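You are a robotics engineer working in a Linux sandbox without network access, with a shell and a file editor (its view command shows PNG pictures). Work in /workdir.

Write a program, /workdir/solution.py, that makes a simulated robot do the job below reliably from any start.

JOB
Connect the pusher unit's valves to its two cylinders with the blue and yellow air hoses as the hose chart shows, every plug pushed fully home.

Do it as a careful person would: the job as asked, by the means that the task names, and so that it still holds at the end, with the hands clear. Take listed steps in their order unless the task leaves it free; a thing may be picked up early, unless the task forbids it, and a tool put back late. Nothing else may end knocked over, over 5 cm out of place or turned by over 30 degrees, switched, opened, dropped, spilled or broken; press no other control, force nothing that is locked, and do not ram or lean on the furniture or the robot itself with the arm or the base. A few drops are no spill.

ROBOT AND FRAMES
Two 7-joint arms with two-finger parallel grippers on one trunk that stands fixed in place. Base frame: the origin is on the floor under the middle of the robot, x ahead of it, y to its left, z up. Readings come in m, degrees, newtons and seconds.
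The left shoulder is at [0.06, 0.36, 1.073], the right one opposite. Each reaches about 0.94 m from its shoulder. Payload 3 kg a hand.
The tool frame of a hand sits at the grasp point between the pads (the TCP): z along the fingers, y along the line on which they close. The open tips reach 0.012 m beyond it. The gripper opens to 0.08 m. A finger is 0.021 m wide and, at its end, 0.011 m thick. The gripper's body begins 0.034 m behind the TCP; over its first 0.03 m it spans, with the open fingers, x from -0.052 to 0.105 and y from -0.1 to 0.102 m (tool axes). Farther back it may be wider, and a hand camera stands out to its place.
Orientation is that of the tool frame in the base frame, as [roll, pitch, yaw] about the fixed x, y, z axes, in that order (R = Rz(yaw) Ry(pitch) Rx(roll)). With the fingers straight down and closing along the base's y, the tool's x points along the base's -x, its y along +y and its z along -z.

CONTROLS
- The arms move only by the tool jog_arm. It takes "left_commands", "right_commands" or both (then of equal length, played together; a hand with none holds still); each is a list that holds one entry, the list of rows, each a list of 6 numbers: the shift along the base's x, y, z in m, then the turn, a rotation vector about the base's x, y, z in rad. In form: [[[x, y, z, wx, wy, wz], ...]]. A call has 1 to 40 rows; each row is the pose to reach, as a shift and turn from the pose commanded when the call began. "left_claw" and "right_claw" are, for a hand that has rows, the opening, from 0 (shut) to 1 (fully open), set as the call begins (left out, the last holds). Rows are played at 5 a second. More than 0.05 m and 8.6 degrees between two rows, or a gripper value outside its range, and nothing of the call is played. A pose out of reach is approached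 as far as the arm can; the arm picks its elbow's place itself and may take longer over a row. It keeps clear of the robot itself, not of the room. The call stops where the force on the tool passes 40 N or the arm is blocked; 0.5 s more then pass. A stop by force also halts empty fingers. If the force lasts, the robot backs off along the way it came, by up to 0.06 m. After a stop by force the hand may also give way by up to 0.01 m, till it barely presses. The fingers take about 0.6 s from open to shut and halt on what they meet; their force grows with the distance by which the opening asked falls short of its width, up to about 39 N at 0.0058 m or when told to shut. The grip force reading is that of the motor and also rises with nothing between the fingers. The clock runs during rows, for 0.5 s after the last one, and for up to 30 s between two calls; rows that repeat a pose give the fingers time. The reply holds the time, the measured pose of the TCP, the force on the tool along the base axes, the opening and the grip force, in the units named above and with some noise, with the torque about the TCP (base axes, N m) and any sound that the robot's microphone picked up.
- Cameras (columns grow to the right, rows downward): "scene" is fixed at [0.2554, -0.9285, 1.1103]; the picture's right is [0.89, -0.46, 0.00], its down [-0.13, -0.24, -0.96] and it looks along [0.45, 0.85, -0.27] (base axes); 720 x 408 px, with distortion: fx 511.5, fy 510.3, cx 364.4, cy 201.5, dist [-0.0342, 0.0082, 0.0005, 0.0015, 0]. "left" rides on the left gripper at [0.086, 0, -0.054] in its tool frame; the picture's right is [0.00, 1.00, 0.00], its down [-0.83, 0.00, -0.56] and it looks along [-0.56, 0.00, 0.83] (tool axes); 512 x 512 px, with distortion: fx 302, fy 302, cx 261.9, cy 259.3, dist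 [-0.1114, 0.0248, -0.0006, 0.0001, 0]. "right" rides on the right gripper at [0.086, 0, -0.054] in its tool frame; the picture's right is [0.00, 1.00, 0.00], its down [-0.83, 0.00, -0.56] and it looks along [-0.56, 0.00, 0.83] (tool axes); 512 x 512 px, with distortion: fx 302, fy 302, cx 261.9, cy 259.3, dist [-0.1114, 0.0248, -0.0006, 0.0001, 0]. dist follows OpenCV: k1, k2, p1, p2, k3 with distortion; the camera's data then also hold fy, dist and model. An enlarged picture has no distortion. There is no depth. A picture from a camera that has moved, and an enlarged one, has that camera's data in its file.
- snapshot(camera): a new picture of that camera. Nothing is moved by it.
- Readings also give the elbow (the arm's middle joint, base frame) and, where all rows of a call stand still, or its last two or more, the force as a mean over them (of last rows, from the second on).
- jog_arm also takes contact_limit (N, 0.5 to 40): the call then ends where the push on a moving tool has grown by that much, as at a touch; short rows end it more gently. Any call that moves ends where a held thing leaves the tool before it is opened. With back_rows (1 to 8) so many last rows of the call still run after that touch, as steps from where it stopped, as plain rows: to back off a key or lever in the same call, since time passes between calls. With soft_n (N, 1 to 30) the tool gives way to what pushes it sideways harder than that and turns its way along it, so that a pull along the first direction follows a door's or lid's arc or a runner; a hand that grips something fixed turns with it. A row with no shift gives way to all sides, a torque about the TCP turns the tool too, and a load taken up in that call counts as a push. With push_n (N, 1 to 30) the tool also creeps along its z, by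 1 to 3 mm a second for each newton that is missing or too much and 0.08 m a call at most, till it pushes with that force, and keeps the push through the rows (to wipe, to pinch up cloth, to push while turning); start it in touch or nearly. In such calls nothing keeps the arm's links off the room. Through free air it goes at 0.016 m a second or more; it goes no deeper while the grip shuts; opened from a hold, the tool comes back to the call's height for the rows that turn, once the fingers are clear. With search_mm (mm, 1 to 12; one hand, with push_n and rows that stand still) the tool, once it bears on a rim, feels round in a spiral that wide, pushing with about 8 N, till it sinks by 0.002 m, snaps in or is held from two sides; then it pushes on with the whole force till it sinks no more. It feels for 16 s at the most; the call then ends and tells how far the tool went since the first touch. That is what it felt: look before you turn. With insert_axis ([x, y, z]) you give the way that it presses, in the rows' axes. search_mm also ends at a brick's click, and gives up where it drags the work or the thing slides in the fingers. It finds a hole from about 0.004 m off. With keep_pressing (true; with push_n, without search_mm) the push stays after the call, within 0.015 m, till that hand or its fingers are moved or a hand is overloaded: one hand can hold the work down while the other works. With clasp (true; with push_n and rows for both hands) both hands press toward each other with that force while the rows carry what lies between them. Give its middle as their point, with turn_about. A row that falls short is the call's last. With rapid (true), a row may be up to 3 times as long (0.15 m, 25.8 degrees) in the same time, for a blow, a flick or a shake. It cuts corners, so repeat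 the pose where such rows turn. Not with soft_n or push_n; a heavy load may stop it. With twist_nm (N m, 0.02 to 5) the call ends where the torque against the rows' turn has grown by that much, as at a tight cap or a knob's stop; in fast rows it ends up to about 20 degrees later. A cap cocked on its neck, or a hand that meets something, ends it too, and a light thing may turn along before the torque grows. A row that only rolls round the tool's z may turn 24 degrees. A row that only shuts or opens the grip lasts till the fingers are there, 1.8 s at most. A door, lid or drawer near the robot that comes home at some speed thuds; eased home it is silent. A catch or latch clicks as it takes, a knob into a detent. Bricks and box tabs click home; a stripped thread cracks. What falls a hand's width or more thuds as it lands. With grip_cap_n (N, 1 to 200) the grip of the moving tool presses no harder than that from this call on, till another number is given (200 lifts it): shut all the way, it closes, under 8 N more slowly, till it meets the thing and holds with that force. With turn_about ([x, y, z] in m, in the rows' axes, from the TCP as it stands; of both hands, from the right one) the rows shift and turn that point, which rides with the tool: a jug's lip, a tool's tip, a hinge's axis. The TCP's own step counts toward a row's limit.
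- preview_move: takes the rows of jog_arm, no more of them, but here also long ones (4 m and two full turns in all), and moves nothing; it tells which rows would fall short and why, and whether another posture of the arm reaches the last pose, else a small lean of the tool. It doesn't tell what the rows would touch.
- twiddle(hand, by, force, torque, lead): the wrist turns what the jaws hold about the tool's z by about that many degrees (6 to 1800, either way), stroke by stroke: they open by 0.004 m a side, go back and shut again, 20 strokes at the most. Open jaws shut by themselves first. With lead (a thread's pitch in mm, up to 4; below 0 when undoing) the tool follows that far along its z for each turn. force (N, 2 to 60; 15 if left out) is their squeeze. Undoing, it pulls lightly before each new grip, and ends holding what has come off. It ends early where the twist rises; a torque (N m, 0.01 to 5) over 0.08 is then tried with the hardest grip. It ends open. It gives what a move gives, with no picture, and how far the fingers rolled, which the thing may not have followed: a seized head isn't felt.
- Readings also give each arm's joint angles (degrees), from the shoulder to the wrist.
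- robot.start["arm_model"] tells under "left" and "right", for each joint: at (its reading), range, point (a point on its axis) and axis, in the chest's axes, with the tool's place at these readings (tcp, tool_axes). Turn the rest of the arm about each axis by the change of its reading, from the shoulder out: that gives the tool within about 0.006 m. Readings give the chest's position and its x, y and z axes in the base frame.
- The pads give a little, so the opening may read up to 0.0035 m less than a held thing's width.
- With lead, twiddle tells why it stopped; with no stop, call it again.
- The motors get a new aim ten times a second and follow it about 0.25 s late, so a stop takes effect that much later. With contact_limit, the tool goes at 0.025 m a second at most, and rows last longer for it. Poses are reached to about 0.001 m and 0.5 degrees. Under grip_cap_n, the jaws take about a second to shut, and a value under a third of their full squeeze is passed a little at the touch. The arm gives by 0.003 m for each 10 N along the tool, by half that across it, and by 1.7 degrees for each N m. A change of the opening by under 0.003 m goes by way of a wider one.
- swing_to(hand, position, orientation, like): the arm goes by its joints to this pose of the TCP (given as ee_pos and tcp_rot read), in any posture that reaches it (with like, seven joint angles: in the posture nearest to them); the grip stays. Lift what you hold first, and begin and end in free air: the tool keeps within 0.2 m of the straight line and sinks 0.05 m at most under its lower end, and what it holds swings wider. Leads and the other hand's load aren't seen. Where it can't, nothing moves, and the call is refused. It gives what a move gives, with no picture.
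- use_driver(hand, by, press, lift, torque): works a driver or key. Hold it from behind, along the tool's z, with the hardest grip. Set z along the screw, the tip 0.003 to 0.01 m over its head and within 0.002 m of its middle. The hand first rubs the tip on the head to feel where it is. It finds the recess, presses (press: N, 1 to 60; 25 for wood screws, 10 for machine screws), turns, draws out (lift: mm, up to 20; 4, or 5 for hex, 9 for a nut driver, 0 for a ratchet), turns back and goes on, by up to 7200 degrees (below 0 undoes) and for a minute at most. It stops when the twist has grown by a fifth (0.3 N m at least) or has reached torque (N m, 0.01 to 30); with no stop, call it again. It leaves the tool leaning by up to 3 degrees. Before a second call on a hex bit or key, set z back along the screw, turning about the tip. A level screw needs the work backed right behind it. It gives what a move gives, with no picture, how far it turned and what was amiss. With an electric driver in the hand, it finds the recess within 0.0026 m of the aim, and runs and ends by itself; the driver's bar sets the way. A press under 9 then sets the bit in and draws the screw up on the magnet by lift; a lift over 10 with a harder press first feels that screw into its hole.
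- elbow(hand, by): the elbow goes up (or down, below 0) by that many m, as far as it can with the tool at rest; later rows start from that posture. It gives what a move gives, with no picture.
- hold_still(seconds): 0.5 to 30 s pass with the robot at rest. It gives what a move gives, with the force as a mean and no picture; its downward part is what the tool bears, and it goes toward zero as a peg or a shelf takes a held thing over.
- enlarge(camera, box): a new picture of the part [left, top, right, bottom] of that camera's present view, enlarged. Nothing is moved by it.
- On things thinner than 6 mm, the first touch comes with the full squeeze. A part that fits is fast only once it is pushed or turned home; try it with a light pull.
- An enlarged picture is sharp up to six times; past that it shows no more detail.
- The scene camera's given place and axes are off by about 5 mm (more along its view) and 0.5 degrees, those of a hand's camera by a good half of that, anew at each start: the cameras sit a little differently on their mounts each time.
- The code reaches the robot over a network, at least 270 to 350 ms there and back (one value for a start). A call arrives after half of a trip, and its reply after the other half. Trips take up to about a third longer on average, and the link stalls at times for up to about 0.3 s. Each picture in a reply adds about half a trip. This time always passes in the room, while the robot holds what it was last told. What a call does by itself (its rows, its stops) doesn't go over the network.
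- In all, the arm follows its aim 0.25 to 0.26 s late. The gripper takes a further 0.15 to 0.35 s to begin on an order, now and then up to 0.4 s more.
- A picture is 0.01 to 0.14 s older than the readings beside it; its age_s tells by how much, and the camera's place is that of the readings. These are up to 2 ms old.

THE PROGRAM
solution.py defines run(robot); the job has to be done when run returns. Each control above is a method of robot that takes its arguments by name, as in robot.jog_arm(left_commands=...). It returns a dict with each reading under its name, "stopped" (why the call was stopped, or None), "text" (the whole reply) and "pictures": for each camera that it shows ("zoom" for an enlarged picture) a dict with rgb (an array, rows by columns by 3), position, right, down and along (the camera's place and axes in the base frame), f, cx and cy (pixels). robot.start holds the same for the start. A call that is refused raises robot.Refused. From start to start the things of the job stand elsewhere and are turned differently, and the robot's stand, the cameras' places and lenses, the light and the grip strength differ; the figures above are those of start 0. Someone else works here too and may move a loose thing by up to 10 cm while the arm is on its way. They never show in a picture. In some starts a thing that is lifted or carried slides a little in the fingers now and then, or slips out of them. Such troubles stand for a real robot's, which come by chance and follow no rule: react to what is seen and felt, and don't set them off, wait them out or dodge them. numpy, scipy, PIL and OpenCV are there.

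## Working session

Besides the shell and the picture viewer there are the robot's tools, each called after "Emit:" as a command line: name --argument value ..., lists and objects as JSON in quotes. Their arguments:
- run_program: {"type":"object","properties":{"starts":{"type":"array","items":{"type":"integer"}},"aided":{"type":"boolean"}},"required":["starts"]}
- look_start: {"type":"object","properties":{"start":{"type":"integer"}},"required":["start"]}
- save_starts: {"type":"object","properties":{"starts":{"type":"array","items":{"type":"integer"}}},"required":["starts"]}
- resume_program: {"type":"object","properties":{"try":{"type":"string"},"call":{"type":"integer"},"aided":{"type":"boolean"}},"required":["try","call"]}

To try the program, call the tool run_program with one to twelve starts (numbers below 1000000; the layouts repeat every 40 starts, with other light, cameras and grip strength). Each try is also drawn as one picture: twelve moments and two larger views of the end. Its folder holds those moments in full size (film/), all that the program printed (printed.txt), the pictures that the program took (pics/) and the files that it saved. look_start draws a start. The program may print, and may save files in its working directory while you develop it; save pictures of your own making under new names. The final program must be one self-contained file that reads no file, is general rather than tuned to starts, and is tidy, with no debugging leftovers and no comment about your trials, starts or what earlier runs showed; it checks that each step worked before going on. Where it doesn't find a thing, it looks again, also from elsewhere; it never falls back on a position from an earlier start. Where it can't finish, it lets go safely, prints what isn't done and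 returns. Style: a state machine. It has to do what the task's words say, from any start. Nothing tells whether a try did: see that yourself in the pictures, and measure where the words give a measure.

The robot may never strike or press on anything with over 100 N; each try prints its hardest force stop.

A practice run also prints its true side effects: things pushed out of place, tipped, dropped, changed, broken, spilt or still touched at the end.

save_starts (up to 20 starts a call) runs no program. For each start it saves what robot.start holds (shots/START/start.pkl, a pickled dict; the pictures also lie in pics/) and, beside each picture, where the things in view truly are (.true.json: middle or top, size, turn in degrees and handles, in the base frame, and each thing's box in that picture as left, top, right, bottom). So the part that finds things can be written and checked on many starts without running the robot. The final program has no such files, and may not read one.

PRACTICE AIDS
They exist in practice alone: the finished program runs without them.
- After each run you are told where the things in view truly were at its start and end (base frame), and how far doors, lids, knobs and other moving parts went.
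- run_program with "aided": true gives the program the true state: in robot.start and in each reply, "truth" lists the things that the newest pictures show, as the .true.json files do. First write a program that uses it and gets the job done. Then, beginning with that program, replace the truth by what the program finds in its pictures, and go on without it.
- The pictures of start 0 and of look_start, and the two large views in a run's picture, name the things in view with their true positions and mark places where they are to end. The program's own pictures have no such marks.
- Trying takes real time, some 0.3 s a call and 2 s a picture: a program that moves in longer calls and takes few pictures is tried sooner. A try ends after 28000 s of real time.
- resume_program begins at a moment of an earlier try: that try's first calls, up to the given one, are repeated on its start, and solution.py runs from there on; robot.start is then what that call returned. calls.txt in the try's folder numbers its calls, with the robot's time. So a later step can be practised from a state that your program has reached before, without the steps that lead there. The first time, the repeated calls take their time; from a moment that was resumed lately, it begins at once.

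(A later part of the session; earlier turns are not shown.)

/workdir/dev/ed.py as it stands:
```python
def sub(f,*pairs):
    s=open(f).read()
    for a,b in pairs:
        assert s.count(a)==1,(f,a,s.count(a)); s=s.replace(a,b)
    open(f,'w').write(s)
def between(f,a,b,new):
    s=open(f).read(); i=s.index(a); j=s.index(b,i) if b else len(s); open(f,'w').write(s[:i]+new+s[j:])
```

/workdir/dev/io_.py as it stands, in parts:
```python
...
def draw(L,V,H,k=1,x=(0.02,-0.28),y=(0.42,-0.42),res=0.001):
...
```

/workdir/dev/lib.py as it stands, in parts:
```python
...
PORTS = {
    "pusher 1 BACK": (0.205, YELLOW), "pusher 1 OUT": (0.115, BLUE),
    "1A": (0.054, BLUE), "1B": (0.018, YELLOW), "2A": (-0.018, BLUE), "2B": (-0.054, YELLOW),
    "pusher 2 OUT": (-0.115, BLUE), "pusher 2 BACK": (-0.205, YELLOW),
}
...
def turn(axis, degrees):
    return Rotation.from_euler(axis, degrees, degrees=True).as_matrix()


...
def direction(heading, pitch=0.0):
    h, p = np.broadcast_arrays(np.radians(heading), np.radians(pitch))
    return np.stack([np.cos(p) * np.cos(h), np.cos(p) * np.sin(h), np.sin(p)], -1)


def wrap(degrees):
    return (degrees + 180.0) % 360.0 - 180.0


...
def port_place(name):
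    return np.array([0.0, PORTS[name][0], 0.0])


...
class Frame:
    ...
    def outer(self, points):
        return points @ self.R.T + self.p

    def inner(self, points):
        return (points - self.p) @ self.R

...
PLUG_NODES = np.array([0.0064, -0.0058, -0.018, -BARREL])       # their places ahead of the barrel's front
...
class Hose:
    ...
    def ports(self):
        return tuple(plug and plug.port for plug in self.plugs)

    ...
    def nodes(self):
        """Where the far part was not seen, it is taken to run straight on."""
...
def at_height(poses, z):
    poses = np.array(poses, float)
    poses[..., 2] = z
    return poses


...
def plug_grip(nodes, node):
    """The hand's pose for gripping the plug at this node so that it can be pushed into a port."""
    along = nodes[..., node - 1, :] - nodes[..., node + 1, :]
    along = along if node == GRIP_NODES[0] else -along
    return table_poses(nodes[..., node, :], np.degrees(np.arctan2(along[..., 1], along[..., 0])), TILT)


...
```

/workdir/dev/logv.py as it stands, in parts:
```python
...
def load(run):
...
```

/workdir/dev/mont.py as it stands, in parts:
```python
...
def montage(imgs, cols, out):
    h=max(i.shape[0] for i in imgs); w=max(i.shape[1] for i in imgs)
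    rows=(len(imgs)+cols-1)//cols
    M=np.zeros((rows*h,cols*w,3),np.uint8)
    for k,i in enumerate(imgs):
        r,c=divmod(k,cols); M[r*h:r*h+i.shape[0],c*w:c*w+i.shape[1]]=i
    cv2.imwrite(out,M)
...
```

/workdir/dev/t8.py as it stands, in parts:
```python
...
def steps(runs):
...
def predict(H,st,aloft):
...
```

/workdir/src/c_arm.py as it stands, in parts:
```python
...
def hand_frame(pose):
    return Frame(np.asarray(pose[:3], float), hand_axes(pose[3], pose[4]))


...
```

View /workdir/dev/m.png

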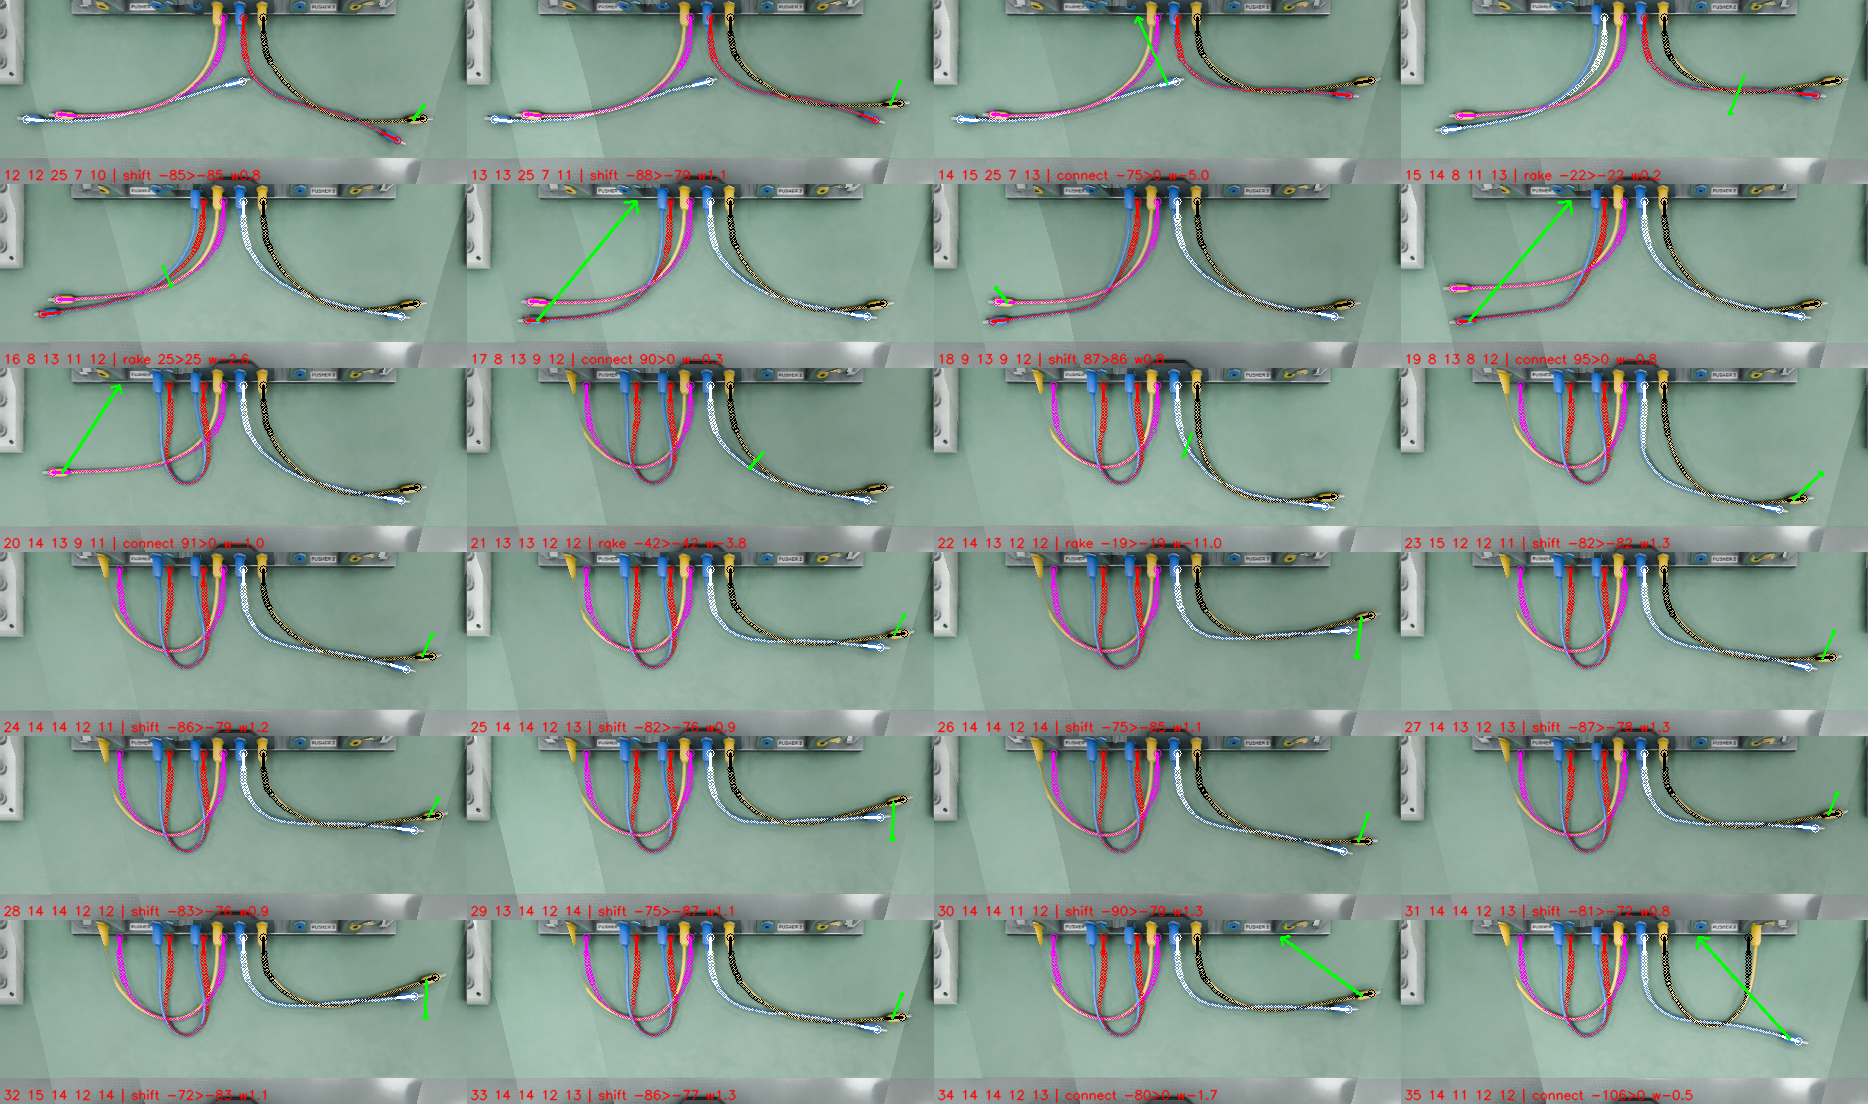

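```bash
cd /workdir && cat > dev/t12.py <<'E'
# cache: for each logged step the hoses before/after (matched), and the bench
import sys,time,glob; sys.path.insert(0,'/workdir/dev')
from logv import *
from itertools import permutations
import t8
def match(H,A,st):
    """after-nodes for each hose in H, same direction"""
    out=[None]*len(H)
    for c in (0,1):
        a=[i for i,h in enumerate(H) if h.colour==c]; b=[h for h in A if h.colour==c]
        if len(a)!=2 or len(b)!=2: continue
        ref=[t8.predict(H,st,9) if i==st[2] and st[1]!='reseat' else H[i].nodes()[:,:2] for i in a]
        best=None
        for p in permutations(range(2)):
            cand=[min((b[j].nodes()[::s] for s in (1,-1)),key=lambda q:np.linalg.norm(q[:,:2]-r,axis=1).mean()) for j,r in zip(p,ref)]
            e=sum(np.linalg.norm(q[:,:2]-r,axis=1).mean() for q,r in zip(cand,ref))
            if best is None or e<best[0]: best=(e,cand,p)
        for i,q,j in zip(a,best[1],best[2]): out[i]=(q,all(b[j].plugs) and not b[j].doubtful)
    return out
D=[]
for run,n,H,st,A in t8.steps([r for r in sorted(glob.glob('runs/01[1-9]*')+glob.glob('runs/0[2-9]*')) if os.path.exists(r+'/log.pkl')]):
    try: D.append(dict(run=run[5:],n=n,st=st,ports=[h.ports for h in H],colours=[h.colour for h in H],good=[all(h.plugs) and not h.doubtful for h in H],before=[h.nodes() for h in H],after=match(H,A,st)))
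    except Exception as e: print(run,n,e)
pickle.dump(D,open('dev/steps.pkl','wb')); print(len(D))
E
OMP_NUM_THREADS=1 python3 dev/t12.py 2>&1 | tail -5
cat > dev/t13.py <<'E'
import pickle,numpy as np,collections
D=pickle.load(open('dev/steps.pkl','rb'))
def kind(d):
    st=d['st']; s=bool(d['ports'][st[2]][0])
    if st[1]=='shift': return ('S' if s else 'L')+('plug' if st[3] in (2,32) else 'tube')
    if st[1]=='connect': return 'second' if s else 'firstV' if len(st[6])==2 else 'firstC'
    return st[1]
R=collections.defaultdict(list); cnt=collections.Counter()
for d in D:
    k=kind(d); cnt[k]+=1
    for i,(b,a) in enumerate(zip(d['before'],d['after'])):
        if a is None or not d['good'][i]: continue
        own=i==d['st'][2]
        if all(d['ports'][i]): continue
        seated=bool(d['ports'][i][0]) or (own and d['st'][1]=='connect')
        if own and k=='second': continue
        R[(k,'own' if own else 'oth','seated' if seated else 'loose')].append((b[:,0].min(),a[0][:,0].min(),d['run'],d['n'],a[1]))
print(cnt)
for k in sorted(R):
    v=R[k]; dx=np.array([a-b for b,a,*_ in v]); x=np.array([a for b,a,*_ in v])
    bad=[(r,n,round(b*1000),round(a*1000)) for b,a,r,n,g in v if a<-0.24 and a<b-0.008]
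    print(k,len(v),'dx pct 2/10/50',np.round(1000*np.percentile(dx,[2,10,50])),'bad',len(bad),bad[:6])
E
python3 dev/t13.py
```

```text
642
Counter({'Lplug': 198, 'Ltube': 89, 'second': 82, 'firstV': 74, 'rake': 74, 'Stube': 70, 'Splug': 36, 'firstC': 17, 'reseat': 2})
('Lplug', 'oth', 'loose') 474 dx pct 2/10/50 [-9. -1.  0.] bad 1 [('012_start9', 17, -210, -241)]
('Lplug', 'oth', 'seated') 50 dx pct 2/10/50 [-22. -10.  -0.] bad 2 [('016_start28', 13, -239, -250), ('016_start28', 13, -245, -272)]
('Lplug', 'own', 'loose') 175 dx pct 2/10/50 [-42. -15.   3.] bad 0 []
('Ltube', 'oth', 'loose') 188 dx pct 2/10/50 [-34.  -4.   0.] bad 0 []
('Ltube', 'oth', 'seated') 35 dx pct 2/10/50 [-43. -15.   0.] bad 1 [('016_start28', 19, -271, -282)]
('Ltube', 'own', 'loose') 69 dx pct 2/10/50 [-118.  -51.    2.] bad 6 [('012_start11', 18, -199, -243), ('012_start11', 23, -141, -253), ('012_start4', 20, -214, -358), ('012_start9', 26, -193, -260), ('016_start22', 7, -130, -250), ('016_start25', 1, -202, -241)]
('Splug', 'oth', 'loose') 31 dx pct 2/10/50 [-5. -1.  0.] bad 0 []
('Splug', 'oth', 'seated') 25 dx pct 2/10/50 [-53. -37.   1.] bad 1 [('016_start20', 14, -214, -241)]
('Splug', 'own', 'seated') 36 dx pct 2/10/50 [-131.  -31.   13.] bad 2 [('011_start21', 14, -252, -366), ('016_start29', 9, -228, -399)]
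('Stube', 'oth', 'loose') 93 dx pct 2/10/50 [-14.  -3.   0.] bad 0 []
('Stube', 'oth', 'seated') 35 dx pct 2/10/50 [-92. -22.  -0.] bad 7 [('016_start20', 15, -241, -253), ('016_start24', 20, -195, -291), ('016_start24', 23, -277, -367), ('016_start24', 30, -269, -285), ('016_start28', 9, -309, -339), ('016_start28', 12, -221, -245)]
('Stube', 'own', 'seated') 37 dx pct 2/10/50 [-148.  -93.   -1.] bad 11 [('011_start21', 8, -298, -359), ('011_start21', 18, -249, -360), ('015_start16', 15, -181, -354), ('015_start4', 19, -235, -373), ('016_start24', 20, -200, -260), ('016_start24', 21, -260, -361)]
('firstC', 'oth', 'loose') 33 dx pct 2/10/50 [-9. -4.  0.] bad 0 []
('firstC', 'oth', 'seated') 8 dx pct 2/10/50 [-67. -45.  -0.] bad 1 [('016_start28', 6, -209, -281)]
('firstC', 'own', 'seated') 17 dx pct 2/10/50 [-123.  -41.   -6.] bad 2 [('015_start4', 16, -226, -383), ('016_start20', 9, -213, -248)]
('firstV', 'oth', 'loose') 108 dx pct 2/10/50 [-3. -1. -0.] bad 0 []
('firstV', 'oth', 'seated') 34 dx pct 2/10/50 [-5. -1. -0.] bad 0 []
('firstV', 'own', 'seated') 73 dx pct 2/10/50 [-113.  -25.    4.] bad 3 [('011_start21', 5, -226, -400), ('011_start21', 12, -240, -402), ('016_start29', 24, -201, -250)]
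('rake', 'oth', 'loose') 170 dx pct 2/10/50 [-107.  -57.   -1.] bad 1 [('015_start11', 2, -213, -252)]
('rake', 'oth', 'seated') 24 dx pct 2/10/50 [-55. -38.  -1.] bad 1 [('016_start28', 33, -255, -293)]
('rake', 'own', 'loose') 62 dx pct 2/10/50 [-137.  -96.  -42.] bad 3 [('015_start14', 1, -207, -241), ('015_start9', 2, -228, -250), ('016_start23', 8, -193, -241)]
('rake', 'own', 'seated') 8 dx pct 2/10/50 [-60. -32.  -8.] bad 0 []
('reseat', 'oth', 'loose') 4 dx pct 2/10/50 [-1. -1. -0.] bad 0 []
('second', 'oth', 'loose') 79 dx pct 2/10/50 [-2. -0. -0.] bad 0 []
('second', 'oth', 'seated') 41 dx pct 2/10/50 [-36.  -1.   0.] bad 0 []
```

```bash
cd /workdir && which gcc g++ cc clang; python3 -c "import mujoco" ; python3 -c "import numba"; ls shots | tr '\n' ' '; cat > dev/t14.py <<'E'
import sys,glob; sys.path.insert(0,'/workdir/dev')
from logv import *
ims=[]; seen=set()
for r in sorted(glob.glob('runs/01[1-9]*'))[::-1]:
    s=int(r.split('start')[1])%40
    if s in seen or not os.path.exists(r+'/log.pkl'): continue
    LOG,view,fs=load(r); e=[e for e in LOG if e[0]=='survey']
    if not e: continue
    e=e[0]; seen.add(s)
    V=[view(i) for i in range(e[1]-4,e[1])]; V.sort(key=lambda v:v.camera.p[1])
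    im,px=draw(L,V,[],x=(0.02,-0.27),y=(0.40,-0.40),res=0.0022)
    cv2.putText(im,str(s),(3,im.shape[0]-5),0,0.5,(0,0,255),1,cv2.LINE_AA); ims.append(im)
montage(ims,5,'dev/m.png')
E
OMP_NUM_THREADS=1 python3 dev/t14.py
```

```text
0 1 10 11 12 13 14 15 16 17 18 19 2 20 21 22 23 24 25 26 27 28 29 3 30 31 32 33 34 35 36 37 38 39 4 5 6 7 8 9 which: no gcc in (/usr/local/sbin:/usr/local/bin:/usr/sbin:/usr/bin:/sbin:/bin)
which: no g++ in (/usr/local/sbin:/usr/local/bin:/usr/sbin:/usr/bin:/sbin:/bin)
which: no cc in (/usr/local/sbin:/usr/local/bin:/usr/sbin:/usr/bin:/sbin:/bin)
which: no clang in (/usr/local/sbin:/usr/local/bin:/usr/sbin:/usr/bin:/sbin:/bin)
Traceback (most recent call last):
  File "<string>", line 1, in <module>
    import numba
ModuleNotFoundError: No module named 'numba'
```

View /workdir/dev/m.png

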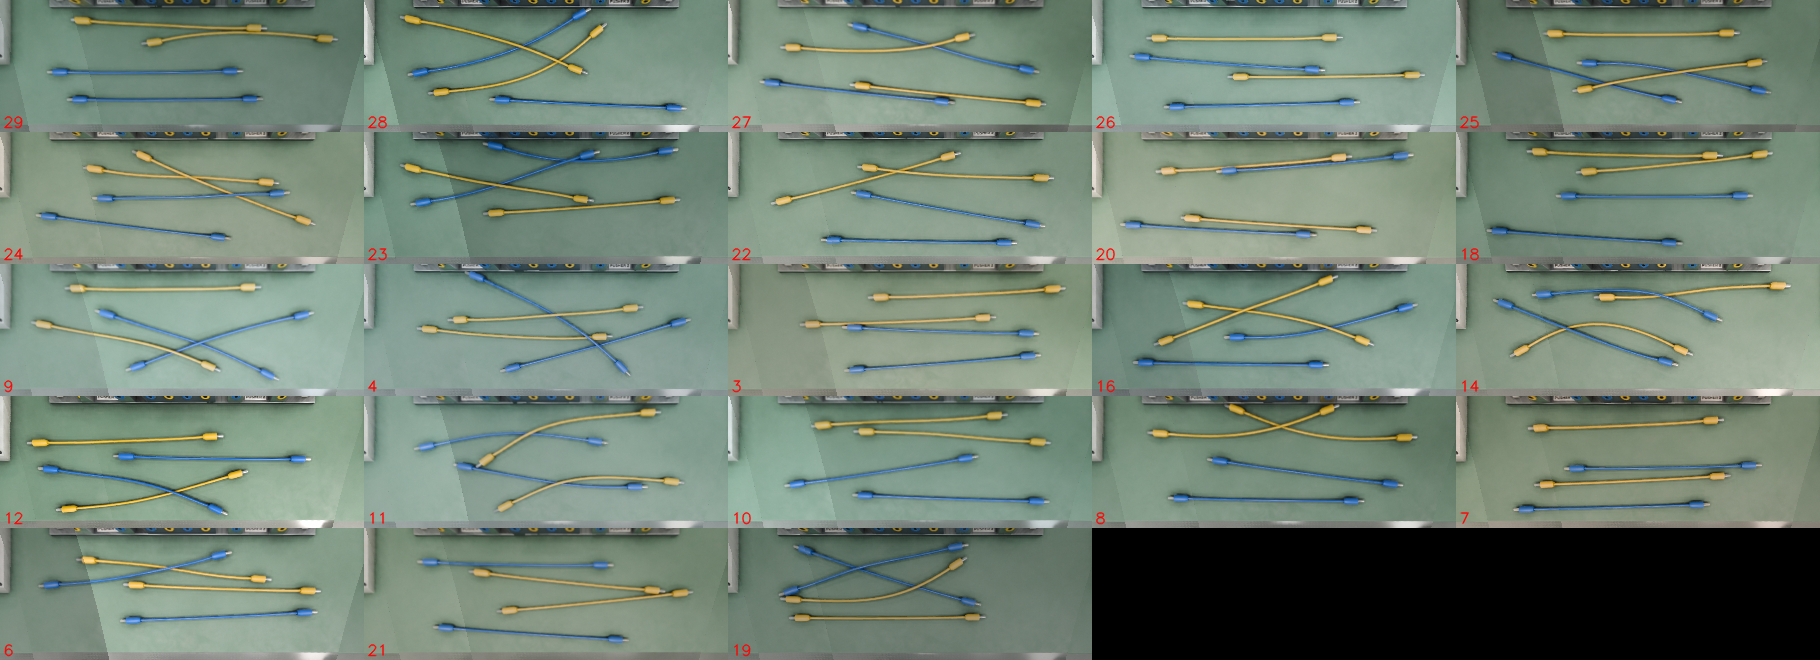

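```bash
cd /workdir && python3 -c "import mujoco; print(mujoco.__version__)"; nproc; free -g | head -2; python3 - <<'E'
import json
T=json.load(open('shots/0/pics/000_scene.true.json')); T=T if isinstance(T,list) else T['things']
for t in T: print(str(t)[:230])
E
python3 - <<'E'
import pickle,numpy as np
D=pickle.load(open('/workdir/dev/steps.pkl','rb'))
Z=[];Y=[]
for d in D:
    for p,b,g in zip(d['ports'],d['before'],d['good']):
        if g and p[0] and not p[1]: Z.append(b[:,2])
        if g and all(p) and set(p)=={'1A','pusher 1 OUT'}: Y.append(b)
print(len(Z),np.round(1000*np.median(Z,0)))
print(len(Y),np.round(1000*np.median(np.array(Y)[:,:,2],0)),np.round(1000*np.median(np.array(Y)[:,:,0],0)))
E
```

```text
3.10.0
2
               total        used        free      shared  buff/cache   available
Mem:               3           0           3           0           0           3
{'name': 'blue air hose', 'centre': [0.653, -0.301, 0.743], 'corners': [[0.647, -0.129, 0.747], [0.647, -0.129, 0.747], [0.656, -0.473, 0.747], [0.656, -0.473, 0.747]], 'top_z': 0.747, 'box': [353, 256, 472, 342]}
{'name': 'blue hose plug', 'centre': [0.646, -0.109, 0.747], 'size': [0.014, 0.014, 0.044], 'yaw': 3.0, 'tilt': 90, 'foot_top_z': [0.739, 0.755], 'box': [342, 248, 355, 260]}
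{'name': 'blue hose plug', 'centre': [0.656, -0.493, 0.747], 'size': [0.014, 0.014, 0.044], 'yaw': -179.0, 'tilt': 90, 'foot_top_z': [0.739, 0.755], 'box': [470, 337, 497, 359]}
{'name': 'yellow air hose', 'centre': [0.625, -0.196, 0.743], 'corners': [[0.616, -0.024, 0.747], [0.616, -0.024, 0.747], [0.637, -0.368, 0.747], [0.637, -0.368, 0.747]], 'top_z': 0.747, 'box': [316, 242, 416, 312]}
{'name': 'yellow hose plug', 'centre': [0.615, -0.004, 0.747], 'size': [0.014, 0.014, 0.044], 'yaw': -177.0, 'tilt': 90, 'foot_top_z': [0.739, 0.755], 'box': [307, 236, 318, 245]}
{'name': 'yellow hose plug', 'centre': [0.638, -0.387, 0.747], 'size': [0.014, 0.014, 0.044], 'yaw': 4.0, 'tilt': 90, 'foot_top_z': [0.739, 0.755], 'box': [415, 308, 437, 325]}
{'name': 'blue air hose', 'centre': [0.708, -0.075, 0.745], 'corners': [[0.754, 0.091, 0.747], [0.67, -0.242, 0.747], [0.67, -0.242, 0.747], [0.754, 0.091, 0.747]], 'top_z': 0.748, 'box': [351, 217, 393, 275]}
{'name': 'blue hose plug', 'centre': [0.758, 0.111, 0.747], 'size': [0.014, 0.014, 0.044], 'yaw': 168.0, 'tilt': 92, 'foot_top_z': [0.738, 0.756], 'box': [347, 212, 354, 220]}
{'name': 'blue hose plug', 'centre': [0.665, -0.262, 0.747], 'size': [0.014, 0.014, 0.044], 'yaw': -14.0, 'tilt': 90, 'foot_top_z': [0.739, 0.755], 'box': [390, 273, 403, 287]}
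{'name': 'yellow air hose', 'centre': [0.701, -0.226, 0.743], 'corners': [[0.641, -0.065, 0.747], [0.641, -0.065, 0.747], [0.744, -0.392, 0.747], [0.744, -0.392, 0.747]], 'top_z': 0.747, 'box': [336, 246, 483, 303]}
{'name': 'yellow hose plug', 'centre': [0.631, -0.048, 0.747], 'size': [0.014, 0.014, 0.044], 'yaw': -152.0, 'tilt': 90, 'foot_top_z': [0.739, 0.755], 'box': [319, 241, 338, 250]}
{'name': 'yellow hose plug', 'centre': [0.749, -0.411, 0.747], 'size': [0.014, 0.014, 0.044], 'yaw': 12.0, 'tilt': 90, 'foot_top_z': [0.739, 0.755], 'box': [482, 299, 509, 314]}
{'name': 'guide pillar', 'centre': [0.7, 0.225, 0.784], 'size': [0.022, 0.022, 0.076], 'yaw': 0.0, 'tilt': 0, 'foot_top_z': [0.746, 0.822], 'box': [305, 177, 313, 201]}
416 [  0.   0.   0.   0.  -3.  -4.  -6.  -8. -10. -13. -16. -19. -22. -24.
 -26. -28. -29. -30. -31. -32. -32. -32. -32. -32. -32. -32. -32. -32.
 -32. -32. -32. -30. -29. -29. -28.]
117 [  0.   0.   0.   0.  -3.  -4.  -6.  -8. -10. -14. -17. -20. -23. -25.
 -28. -29. -29. -29. -29. -29. -29. -26. -23. -20. -17. -14. -11.  -8.
  -6.  -4.  -2.   0.   0.   0.   0.] [   6.   -6.  -18.  -30.  -42.  -54.  -66.  -78.  -89. -101. -113. -124.
 -136. -147. -158. -167. -174. -176. -174. -167. -158. -147. -136. -124.
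 -113. -101.  -89.  -78.  -66.  -54.  -42.  -30.  -18.   -6.    6.]
```

```bash
cd /workdir && cat > dev/sim.py <<'E'
# my own rough model of the bench, for rehearsing the planner offline
import sys,time,pickle,os; sys.path.insert(0,'/workdir/dev')
import numpy as np, mujoco, lib as L
from scipy.spatial.transform import Rotation as Rt
NS=14; SL=L.TUBE/NS; T=L.TABLE
def xml(lam=0.11,plug=4.0,mu=0.5,tau=0.02,dt=0.003,mut=None):
    w=0.02; EI=w*9.81*lam**3; k=EI/SL; mp=plug*w*0.043; b=''; eq=''
    def pg(s,x0): return (f'<geom type="capsule" fromto="{x0+s*0.0075} 0 0 {x0+s*0.0235} 0 0" size="0.007" mass="{mp*0.8}"/>'
                          f'<geom type="capsule" fromto="{x0+s*0.03} 0 0 {x0+s*0.04} 0 0" size="0.003" mass="{mp*0.2}" contype="2" conaffinity="2"/>')
    for h in range(4):
        b+=f'<body name="h{h}_0"><freejoint/>'+pg(-1,0)
        for i in range(1,NS+2):
            kk=k*(2 if i in(1,NS+1) else 1)
            b+=f'<body name="h{h}_{i}" pos="{0 if i==1 else SL} 0 0"><joint type="ball" stiffness="{kk}" damping="{kk*tau}" armature="{kk*dt*dt*0.5}"/>'
            b+=pg(1,0) if i==NS+1 else f'<geom type="capsule" fromto="0 0 0 {SL} 0 0" size="0.0025" mass="{w*SL}"/>'
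        b+='</body>'*(NS+2)
        eq+=''.join(f'<weld name="p{h}_{e}" body1="world" body2="h{h}_{i}" active="false" solref="0.006 1" solimp="0.999 0.9999 0.001"/>' for e,i in enumerate((0,NS+1)))
        eq+=''.join(f'<weld name="g{h}_{i}" body1="hand" body2="h{h}_{i}" active="false" solref="0.006 1" solimp="0.999 0.9999 0.001"/>' for i in range(NS+2))
    fing=''.join(f'<body name="f{s}" mocap="true" pos="0 0 1"><geom type="box" size="0.0105 0.0055 0.025" friction="0.2" priority="1"/></body>' for s in (0,1))
    return f'''<mujoco><option timestep="{dt}" integrator="implicitfast" iterations="12" ls_iterations="8" tolerance="1e-6" jacobian="sparse"/>
<default><geom friction="{mu}" solref="0.007 1" solimp="0.95 0.99 0.001" contype="3" conaffinity="3"/></default>
<worldbody><geom type="box" pos="0.146 0 {T-0.02}" size="0.4 0.8 0.02"/><geom type="plane" pos="0 0 -0.5" size="2 2 1"/>
<geom type="box" pos="0.062 0 0" size="0.06 0.275 0.04" contype="1" conaffinity="1"/><geom type="box" pos="-0.03 0.50 {T}" size="0.11 0.11 0.012"/>
<body name="hand" mocap="true"/>{fing}{b}</worldbody><equality>{eq}</equality></mujoco>'''
def q_(R): return np.roll(Rt.from_matrix(R).as_quat(),1)
class Sim:
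    def __init__(s,**k):
        s.m=mujoco.MjModel.from_xml_string(xml(**k)); s.d=mujoco.MjData(s.m)
        s.B=np.array([[s.m.body(f'h{h}_{i}').id for i in range(NS+2)] for h in range(4)]); s.speed=0.2; s.film=None
    def set(s,nodes,ports):
        m,d=s.m,s.d; mujoco.mj_resetData(m,d); s.ports=[list(p) for p in ports]; s.held=None
        for h,n in enumerate(nodes):
            n=np.array(n,float); n[:,2]=np.maximum(n[:,2],T+0.0025); n[[0,1,2,3,-4,-3,-2,-1],2]=np.maximum(n[[0,1,2,3,-4,-3,-2,-1],2],T+0.007)
            p=n[3:-3:2]; dirs=np.r_[[n[3]-n[0]],np.diff(p,axis=0),[n[-1]-n[-4]]]; dirs/=np.linalg.norm(dirs,axis=1,keepdims=True)
            hd=np.degrees(np.arctan2(dirs[0,1],dirs[0,0])); R=L.turn('z',hd)@L.turn('y',-np.degrees(np.arcsin(dirs[0,2])))
            a=m.jnt_qposadr[m.body_jntadr[s.B[h,0]]]; d.qpos[a:a+3]=p[0]; d.qpos[a+3:a+7]=q_(R); a+=7
            for v in dirs[1:]:
                l=R.T@v; ax=np.cross([1,0,0],l); r=Rt.from_rotvec(ax/(np.linalg.norm(ax)+1e-12)*np.arccos(np.clip(l[0],-1,1))).as_matrix()
                d.qpos[a:a+4]=q_(r); a+=4; R=R@r
        s.pose=np.array([0,0,0.5,0,0.]); s.gap=0.022; s.place(); mujoco.mj_forward(m,d)
        for h in range(4):
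            for e in (0,1):
                if s.ports[h][e]: s.seat(h,e,s.ports[h][e])
    def weld(s,name,p,R):
        i=s.m.equality(name).id; s.m.eq_data[i,:3]=0; s.m.eq_data[i,3:6]=p; s.m.eq_data[i,6:10]=q_(R); s.m.eq_data[i,10]=0.05; s.d.eq_active[i]=1; return i
    def seat(s,h,e,port):
        R=s.d.xmat[s.B[h,-e]].reshape(3,3); t=np.array([1. if e else -1,0,0]); ax=np.cross(R[:,0],t)
        s.weld(f'p{h}_{e}',L.port_place(port)-[0.03,0,0],Rt.from_rotvec(ax).as_matrix()@R); s.ports[h][e]=port
    def place(s):
        F=L.hand_frame(s.pose); q=q_(F.R); s.d.mocap_pos[0]=F.p; s.d.mocap_quat[:]=q
        for k,sg in ((1,1),(2,-1)): s.d.mocap_pos[k]=F.outer(np.array([0,sg*(s.gap/2+0.0055),-0.013]))
    def go(s,pose=None,gap=None,speed=None):
        pose=s.pose if pose is None else np.array(pose,float); gap=s.gap if gap is None else gap; a,g=s.pose.copy(),s.gap
        t=max(np.linalg.norm(pose[:3]-a[:3]),abs(pose[3]-a[3])/500,abs(gap-g)*2)/(speed or s.speed); n=int(t/s.m.opt.timestep/2)+1
        for u in np.linspace(0,1,n+1)[1:]:
            s.pose=a+u*(pose-a); s.gap=g+u*(gap-g); s.place(); mujoco.mj_step(s.m,s.d,2)
    def wait(s,t): mujoco.mj_step(s.m,s.d,int(t/s.m.opt.timestep))
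    def nodes(s):
        out=[]
        for h in range(4):
            P=s.d.xpos[s.B[h,1:]]; tube=np.stack([np.interp(np.arange(29)/2,np.arange(15),P[:,k]) for k in range(3)],-1)
            a=-s.d.xmat[s.B[h,0]][::3]; b=s.d.xmat[s.B[h,-1]][::3]; o=(L.PLUG_NODES[:3]+0.03)[:,None]
            out.append(np.r_[P[0]+o*a,tube,P[-1]+o[::-1]*b])
        return np.array(out)
    def take(s,h,node,grip):
        """fingers down at grip, then the hose is held, level if it is a plug"""
        i=0 if node<4 else NS+1 if node>30 else min((node-3)//2+1,NS); s.gap=L.GAP; s.pose=L.at_height(grip,grip[2]+0.02); s.go(L.at_height(grip,grip[2]+0.0008))
        s.go(gap=0.0155 if i in(0,NS+1) else 0.0075); F=L.hand_frame(s.pose); b=s.B[h,i]
        s.held=s.weld(f'g{h}_{i}',F.inner(s.d.xpos[b]),F.R.T@s.d.xmat[b].reshape(3,3)); return i
    def let_go(s):
        if s.held is not None: s.d.eq_active[s.held]=0; s.held=None; s.go(gap=L.GAP); s.wait(0.15)
        s.go(L.at_height(s.pose,s.pose[2]+0.03)); s.pose[2]=0.5; s.place(); s.wait(0.4)
    def step(s,kind,h,node,grip,goal,port,via=()):
        grip=np.array(grip,float)
        if kind=='rake':
            s.gap=0.; s.pose=L.at_height(grip,grip[2]+0.02); s.go(L.at_height(grip,grip[2]+0.0016)); s.go(L.at_height(goal,goal[2]+0.0016),speed=0.12)
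            p=s.pose.copy(); p[:2]+=0.008*L.direction(p[3])[:2]; s.go(p)
        elif kind=='shift':
            s.take(h,node,grip); z=T+0.035; s.go(L.at_height(grip,z))
            for v in list(via)+[goal]: s.go(L.at_height(v,z))
            s.wait(0.1); s.go(L.at_height(goal,goal[2]+0.002))
        else:
            n=s.nodes()[h]; g=L.plug_grip(n[:,:2],node); g[3]=grip[3]+L.wrap(g[3]-grip[3]); g[2]=max(grip[2],g[2]); s.take(h,node,g); z=s.pose[2]-s.nodes()[h,node,2]; y=L.PORTS[port][0]
            s.go(L.at_height(s.pose,0.035))
            for v in list(via)+[[-L.STANDOFF-L.GRIP_BACK,y,0,0,L.TILT]]: s.go(L.at_height(v,0.035))
            s.go([-0.04,y,z,0,L.TILT]); s.go([-L.GRIP_BACK,y,z,0,L.TILT]); s.seat(h,int(node>2),port)
        s.let_go()
E
cat > dev/t15.py <<'E'
# fit the rehearsal model to the logged steps
from sim import *
import collections,itertools
D=pickle.load(open('dev/steps.pkl','rb'))
def kind(d):
    st=d['st']; s=bool(d['ports'][st[2]][0])
    if st[1]=='shift': return ('S' if s else 'L')+('plug' if st[3] in (2,32) else 'tube')
    if st[1]=='connect': return 'second' if s else 'first'
    return st[1]
def apart(d):
    k=d['st'][2]; return all(np.linalg.norm(d['before'][k][:,None,:2]-b[:,:2],axis=-1).min()>0.012 for i,b in enumerate(d['before']) if i!=k)
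D=[d for d in D if len(d['before'])==4 and all(d['good']) and all(a is not None and a[1] for a in d['after']) and d['run'][:3]>='012']
def ev(S,d):
    st=d['st']; k=st[2]
    far=[b if i==k or not ONLY else np.c_[np.linspace(0.5,0.5,35)-0.03*i,np.linspace(0,0.415,35),np.full(35,T+0.007)] for i,b in enumerate(d['before'])]
    S.set(far,[p if i==k or not ONLY else (None,None) for i,p in enumerate(d['ports'])]); S.wait(0.1); S.step(st[1],k,st[3],st[4],st[5],st[6]); n=S.nodes()
    return min(np.linalg.norm(n[k,:,:2]-d['after'][k][0][:,:2],axis=1).max(),0.1)
ONLY=True
if __name__=='__main__':
    sets={k:[d for d in D if kind(d)==k and apart(d)][:8] for k in ('Lplug','Ltube','Splug','Stube','first','rake')}; print({k:len(v) for k,v in sets.items()})
    for lam,plug,mu in eval(sys.argv[1]):
        S=Sim(lam=lam,plug=plug,mu=mu); t=time.time(); E={k:[ev(S,d) for d in v] for k,v in sets.items()}
        print(lam,plug,mu,' '.join('%s %4.1f'%(k,1000*np.mean(e)) for k,e in E.items() if e),'| all %.1f'%(1000*np.mean(sum(E.values(),[]))),'t %.0f'%(time.time()-t),flush=True)
E
export OMP_NUM_THREADS=1; timeout 500 python3 dev/t15.py "[(0.11,4,0.5),(0.09,4,0.3)]"
```

```text
{'Lplug': 8, 'Ltube': 5, 'Splug': 0, 'Stube': 1, 'first': 8, 'rake': 8}
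0.11 4 0.5 Lplug 13.8 Ltube 28.5 Stube 100.0 first 23.9 rake 72.4 | all 37.4 t 35
0.09 4 0.3 Lplug  9.8 Ltube 24.7 Stube 100.0 first 21.3 rake 70.6 | all 34.6 t 33
```

```bash
cd /workdir && export OMP_NUM_THREADS=1; cat > /tmp/a.py <<'E'
import sys; sys.path.insert(0,'/workdir/dev')
from t15 import *
np.set_printoptions(precision=0,suppress=True,linewidth=200)
S=Sim(lam=0.09,plug=4,mu=0.3)
for d in [d for d in D if kind(d)=='rake' and apart(d)][:4]:
    e=ev(S,d); k=d['st'][2]; print(d['run'],d['n'],d['st'][3],np.round(d['st'][4],3).tolist(),np.round(d['st'][5],3).tolist(),e)
    print(1000*d['before'][k][::4,0],1000*d['after'][k][0][::4,0],1000*S.nodes()[k,::4,0],1000*S.nodes()[k,::4,2],sep='\n')
E
python3 /tmp/a.py
```

```text
012_start10 0 12 [-0.05, -0.144, -0.02, 20.901, 20.0] [-0.177, -0.192, -0.02, 20.901, 20.0] 0.08977538038007024
[-84. -82. -78. -73. -68. -66. -63. -61. -59.]
[-170. -175. -179. -180. -173. -161. -142. -119.  -98.]
[-218. -202. -187. -172. -159. -150. -145. -142. -141.]
[-27. -29. -32. -33. -33. -33. -32. -31. -28.]
012_start3 6 14 [-0.058, -0.175, -0.02, 27.153, 20.0] [-0.121, -0.207, -0.02, 27.153, 20.0] 0.07909691754971215
[-121. -108.  -99.  -89.  -79.  -71.  -65.  -57.  -51.]
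[-123. -128. -133. -134. -130. -119. -104.  -85.  -67.]
[-190. -174. -159. -145. -133. -123. -116. -112. -108.]
[-27. -29. -32. -33. -33. -33. -32. -30. -28.]
012_start7 3 30 [-0.021, 0.184, -0.02, -0.933, 20.0] [-0.114, 0.186, -0.02, -0.933, 20.0] 0.05995618430204059
[-36. -35. -39. -42. -44. -45. -49. -48. -50.]
[ -32.  -42.  -54.  -66.  -79.  -92. -104. -117. -127.]
[ -92.  -83.  -75.  -71.  -72.  -79.  -92. -109. -127.]
[-27. -29. -32. -33. -33. -33. -32. -31. -28.]
012_start8 16 28 [-0.086, -0.274, -0.02, 17.36, 20.0] [-0.125, -0.286, -0.02, 17.36, 20.0] 0.014635123239436677
[   6.  -41.  -88. -122. -142. -139. -126. -104.  -80.]
[   6.  -41.  -87. -122. -143. -148. -144. -136. -126.]
[   6.  -42.  -85. -117. -136. -143. -141. -134. -124.]
[  1.  -2. -13. -26. -32. -33. -32. -30. -28.]
```

```bash
cd /workdir && export OMP_NUM_THREADS=1; python3 - <<'E'
import sys; sys.path.insert(0,'dev')
from ed import *
sub('dev/sim.py',("def xml(lam=0.11,plug=4.0,mu=0.5,tau=0.02,dt=0.003,mut=None):","def xml(lam=0.11,plug=4.0,mu=0.5,tau=0.02,dt=0.003,roll=0.002):"),
('''size="0.007" mass="{mp*0.8}"/>''','''size="0.007" mass="{mp*0.8}" condim="6" friction="{mu} 0.001 {roll}"/>'''))
E
python3 /tmp/a.py; timeout 500 python3 dev/t15.py "[(0.09,4,0.3),(0.09,4,0.6),(0.075,4,0.3)]"
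```

```text
012_start10 0 12 [-0.05, -0.144, -0.02, 20.901, 20.0] [-0.177, -0.192, -0.02, 20.901, 20.0] 0.053641160948159565
[-84. -82. -78. -73. -68. -66. -63. -61. -59.]
[-170. -175. -179. -180. -173. -161. -142. -119.  -98.]
[-187. -184. -180. -174. -165. -152. -136. -116.  -96.]
[-27. -29. -32. -33. -33. -33. -32. -31. -28.]
012_start3 6 14 [-0.058, -0.175, -0.02, 27.153, 20.0] [-0.121, -0.207, -0.02, 27.153, 20.0] 0.03631097312812222
[-121. -108.  -99.  -89.  -79.  -71.  -65.  -57.  -51.]
[-123. -128. -133. -134. -130. -119. -104.  -85.  -67.]
[-128. -131. -133. -131. -123. -110.  -94.  -76.  -57.]
[-27. -29. -32. -33. -33. -33. -32. -30. -28.]
012_start7 3 30 [-0.021, 0.184, -0.02, -0.933, 20.0] [-0.114, 0.186, -0.02, -0.933, 20.0] 0.02049841324030681
[-36. -35. -39. -42. -44. -45. -49. -48. -50.]
[ -32.  -42.  -54.  -66.  -79.  -92. -104. -117. -127.]
[ -35.  -39.  -43.  -50.  -60.  -74.  -92. -113. -134.]
[-27. -29. -32. -32. -33. -33. -32. -30. -28.]
012_start8 16 28 [-0.086, -0.274, -0.02, 17.36, 20.0] [-0.125, -0.286, -0.02, 17.36, 20.0] 0.014369098905010827
[   6.  -41.  -88. -122. -142. -139. -126. -104.  -80.]
[   6.  -41.  -87. -122. -143. -148. -144. -136. -126.]
[   6.  -42.  -85. -117. -136. -143. -141. -134. -124.]
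[  1.  -2. -13. -26. -32. -33. -32. -30. -28.]
{'Lplug': 8, 'Ltube': 5, 'Splug': 0, 'Stube': 1, 'first': 8, 'rake': 8}
0.09 4 0.3 Lplug  7.9 Ltube 27.2 Stube 100.0 first 20.0 rake 35.3 | all 24.7 t 34
0.09 4 0.6 Lplug  9.3 Ltube 41.7 Stube 28.0 first 17.1 rake 40.3 | all 25.7 t 28
0.075 4 0.3 Lplug  8.2 Ltube 37.8 Stube 29.4 first 17.5 rake 37.5 | all 24.1 t 33
```

```bash
cd /workdir && export OMP_NUM_THREADS=1; python3 - <<'E'
import sys; sys.path.insert(0,'dev')
from ed import *
sub('dev/sim.py',('''<body name="f{s}" mocap="true" pos="0 0 1"><geom type="box" size="0.0105 0.0055 0.025" friction="0.2" priority="1"/></body>''',
'''<body name="f{s}" gravcomp="1" pos="0 0 1"><freejoint/><geom type="box" size="0.0105 0.0055 0.025" mass="50" friction="{muf}" priority="1" contype="4" conaffinity="0"/></body>'''),
("roll=0.002)","roll=0.002,muf=0.7)"),
('contype="3" conaffinity="3"/></default>','contype="3" conaffinity="7"/></default>'),
('mass="{mp*0.2}" contype="2" conaffinity="2"','mass="{mp*0.2}" contype="2" conaffinity="6"'),
('size="0.4 0.8 0.02"/>','size="0.4 0.8 0.02" conaffinity="3"/>'),
('''    def place(s):
        F=L.hand_frame(s.pose); q=q_(F.R); s.d.mocap_pos[0]=F.p; s.d.mocap_quat[:]=q
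        for k,sg in ((1,1),(2,-1)): s.d.mocap_pos[k]=F.outer(np.array([0,sg*(s.gap/2+0.0055),-0.013]))
''','''    def place(s,dt=None):
        F=L.hand_frame(s.pose); q=q_(F.R); s.d.mocap_pos[0]=F.p; s.d.mocap_quat[:]=q
        for k,sg in ((0,1),(1,-1)):
            p=F.outer(np.array([0,sg*(s.gap/2+0.0055),-0.013])); s.d.qpos[7*k+3:7*k+7]=q; s.d.qvel[6*k:6*k+6]=0
            if dt: s.d.qvel[6*k:6*k+3]=(p-s.d.qpos[7*k:7*k+3])/dt
            else: s.d.qpos[7*k:7*k+3]=p
'''),
("s.gap=g+u*(gap-g); s.place(); mujoco.mj_step(s.m,s.d,2)","s.gap=g+u*(gap-g); s.place(2*s.m.opt.timestep); mujoco.mj_step(s.m,s.d,2)\n        s.place()"),
("a,g=s.pose.copy(),s.gap\n","a,g=s.pose.copy(),s.gap; s.place()\n"),
)
sub('dev/t15.py',("    for lam,plug,mu in eval(sys.argv[1]):\n        S=Sim(lam=lam,plug=plug,mu=mu)","    for kw in eval(sys.argv[1]):\n        S=Sim(**kw)"),("print(lam,plug,mu,","print(kw,"),("[:8] for","[:12] for"))
E
(timeout 550 python3 dev/t15.py "[dict(lam=l,plug=p,mu=m) for l,p,m in [(0.09,4,0.3),(0.09,4,0.6),(0.075,4,0.3),(0.09,2,0.4),(0.11,2,0.6),(0.11,8,0.4)]]" > /tmp/o1 &  timeout 550 python3 dev/t15.py "[dict(lam=l,plug=p,mu=m) for l,p,m in [(0.11,4,0.6),(0.11,4,1.0),(0.13,4,0.6),(0.13,8,0.6),(0.13,4,1.0),(0.09,8,0.3)]]" > /tmp/o2; wait); cat /tmp/o1 /tmp/o2
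```

```text
{'Lplug': 12, 'Ltube': 5, 'Splug': 0, 'Stube': 1, 'first': 12, 'rake': 12}
{'lam': 0.09, 'plug': 4, 'mu': 0.3} Lplug  6.6 Ltube 30.1 Stube 100.0 first 16.8 rake 23.4 | all 19.4 t 42
{'lam': 0.09, 'plug': 4, 'mu': 0.6} Lplug  7.6 Ltube 40.6 Stube 28.1 first 17.2 rake 28.3 | all 20.7 t 38
{'lam': 0.075, 'plug': 4, 'mu': 0.3} Lplug  6.9 Ltube 38.8 Stube 29.2 first 17.5 rake 30.6 | all 21.0 t 45
{'lam': 0.09, 'plug': 2, 'mu': 0.4} Lplug  7.2 Ltube 30.7 Stube 100.0 first 24.6 rake 24.8 | all 22.2 t 47
{'lam': 0.11, 'plug': 2, 'mu': 0.6} Lplug  8.4 Ltube 27.1 Stube 100.0 first 32.9 rake 41.4 | all 29.3 t 43
{'lam': 0.11, 'plug': 8, 'mu': 0.4} Lplug  7.1 Ltube 32.2 Stube 89.4 first 15.3 rake 30.9 | all 21.2 t 36
{'Lplug': 12, 'Ltube': 5, 'Splug': 0, 'Stube': 1, 'first': 12, 'rake': 12}
{'lam': 0.11, 'plug': 4, 'mu': 0.6} Lplug  8.0 Ltube 31.5 Stube 100.0 first 16.3 rake 29.8 | all 21.6 t 38
{'lam': 0.11, 'plug': 4, 'mu': 1.0} Lplug  8.2 Ltube 26.5 Stube 80.9 first 15.6 rake 61.8 | all 29.6 t 32
{'lam': 0.13, 'plug': 4, 'mu': 0.6} Lplug  8.1 Ltube 25.9 Stube 100.0 first 30.1 rake 35.4 | all 26.5 t 35
{'lam': 0.13, 'plug': 8, 'mu': 0.6} Lplug  7.7 Ltube 28.5 Stube 100.0 first 14.9 rake 31.8 | all 21.3 t 30
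{'lam': 0.13, 'plug': 4, 'mu': 1.0} Lplug  8.4 Ltube 21.8 Stube 100.0 first 16.4 rake 63.5 | all 30.2 t 32
{'lam': 0.09, 'plug': 8, 'mu': 0.3} Lplug  6.3 Ltube 35.9 Stube 33.7 first 16.5 rake 35.3 | all 21.7 t 48
```

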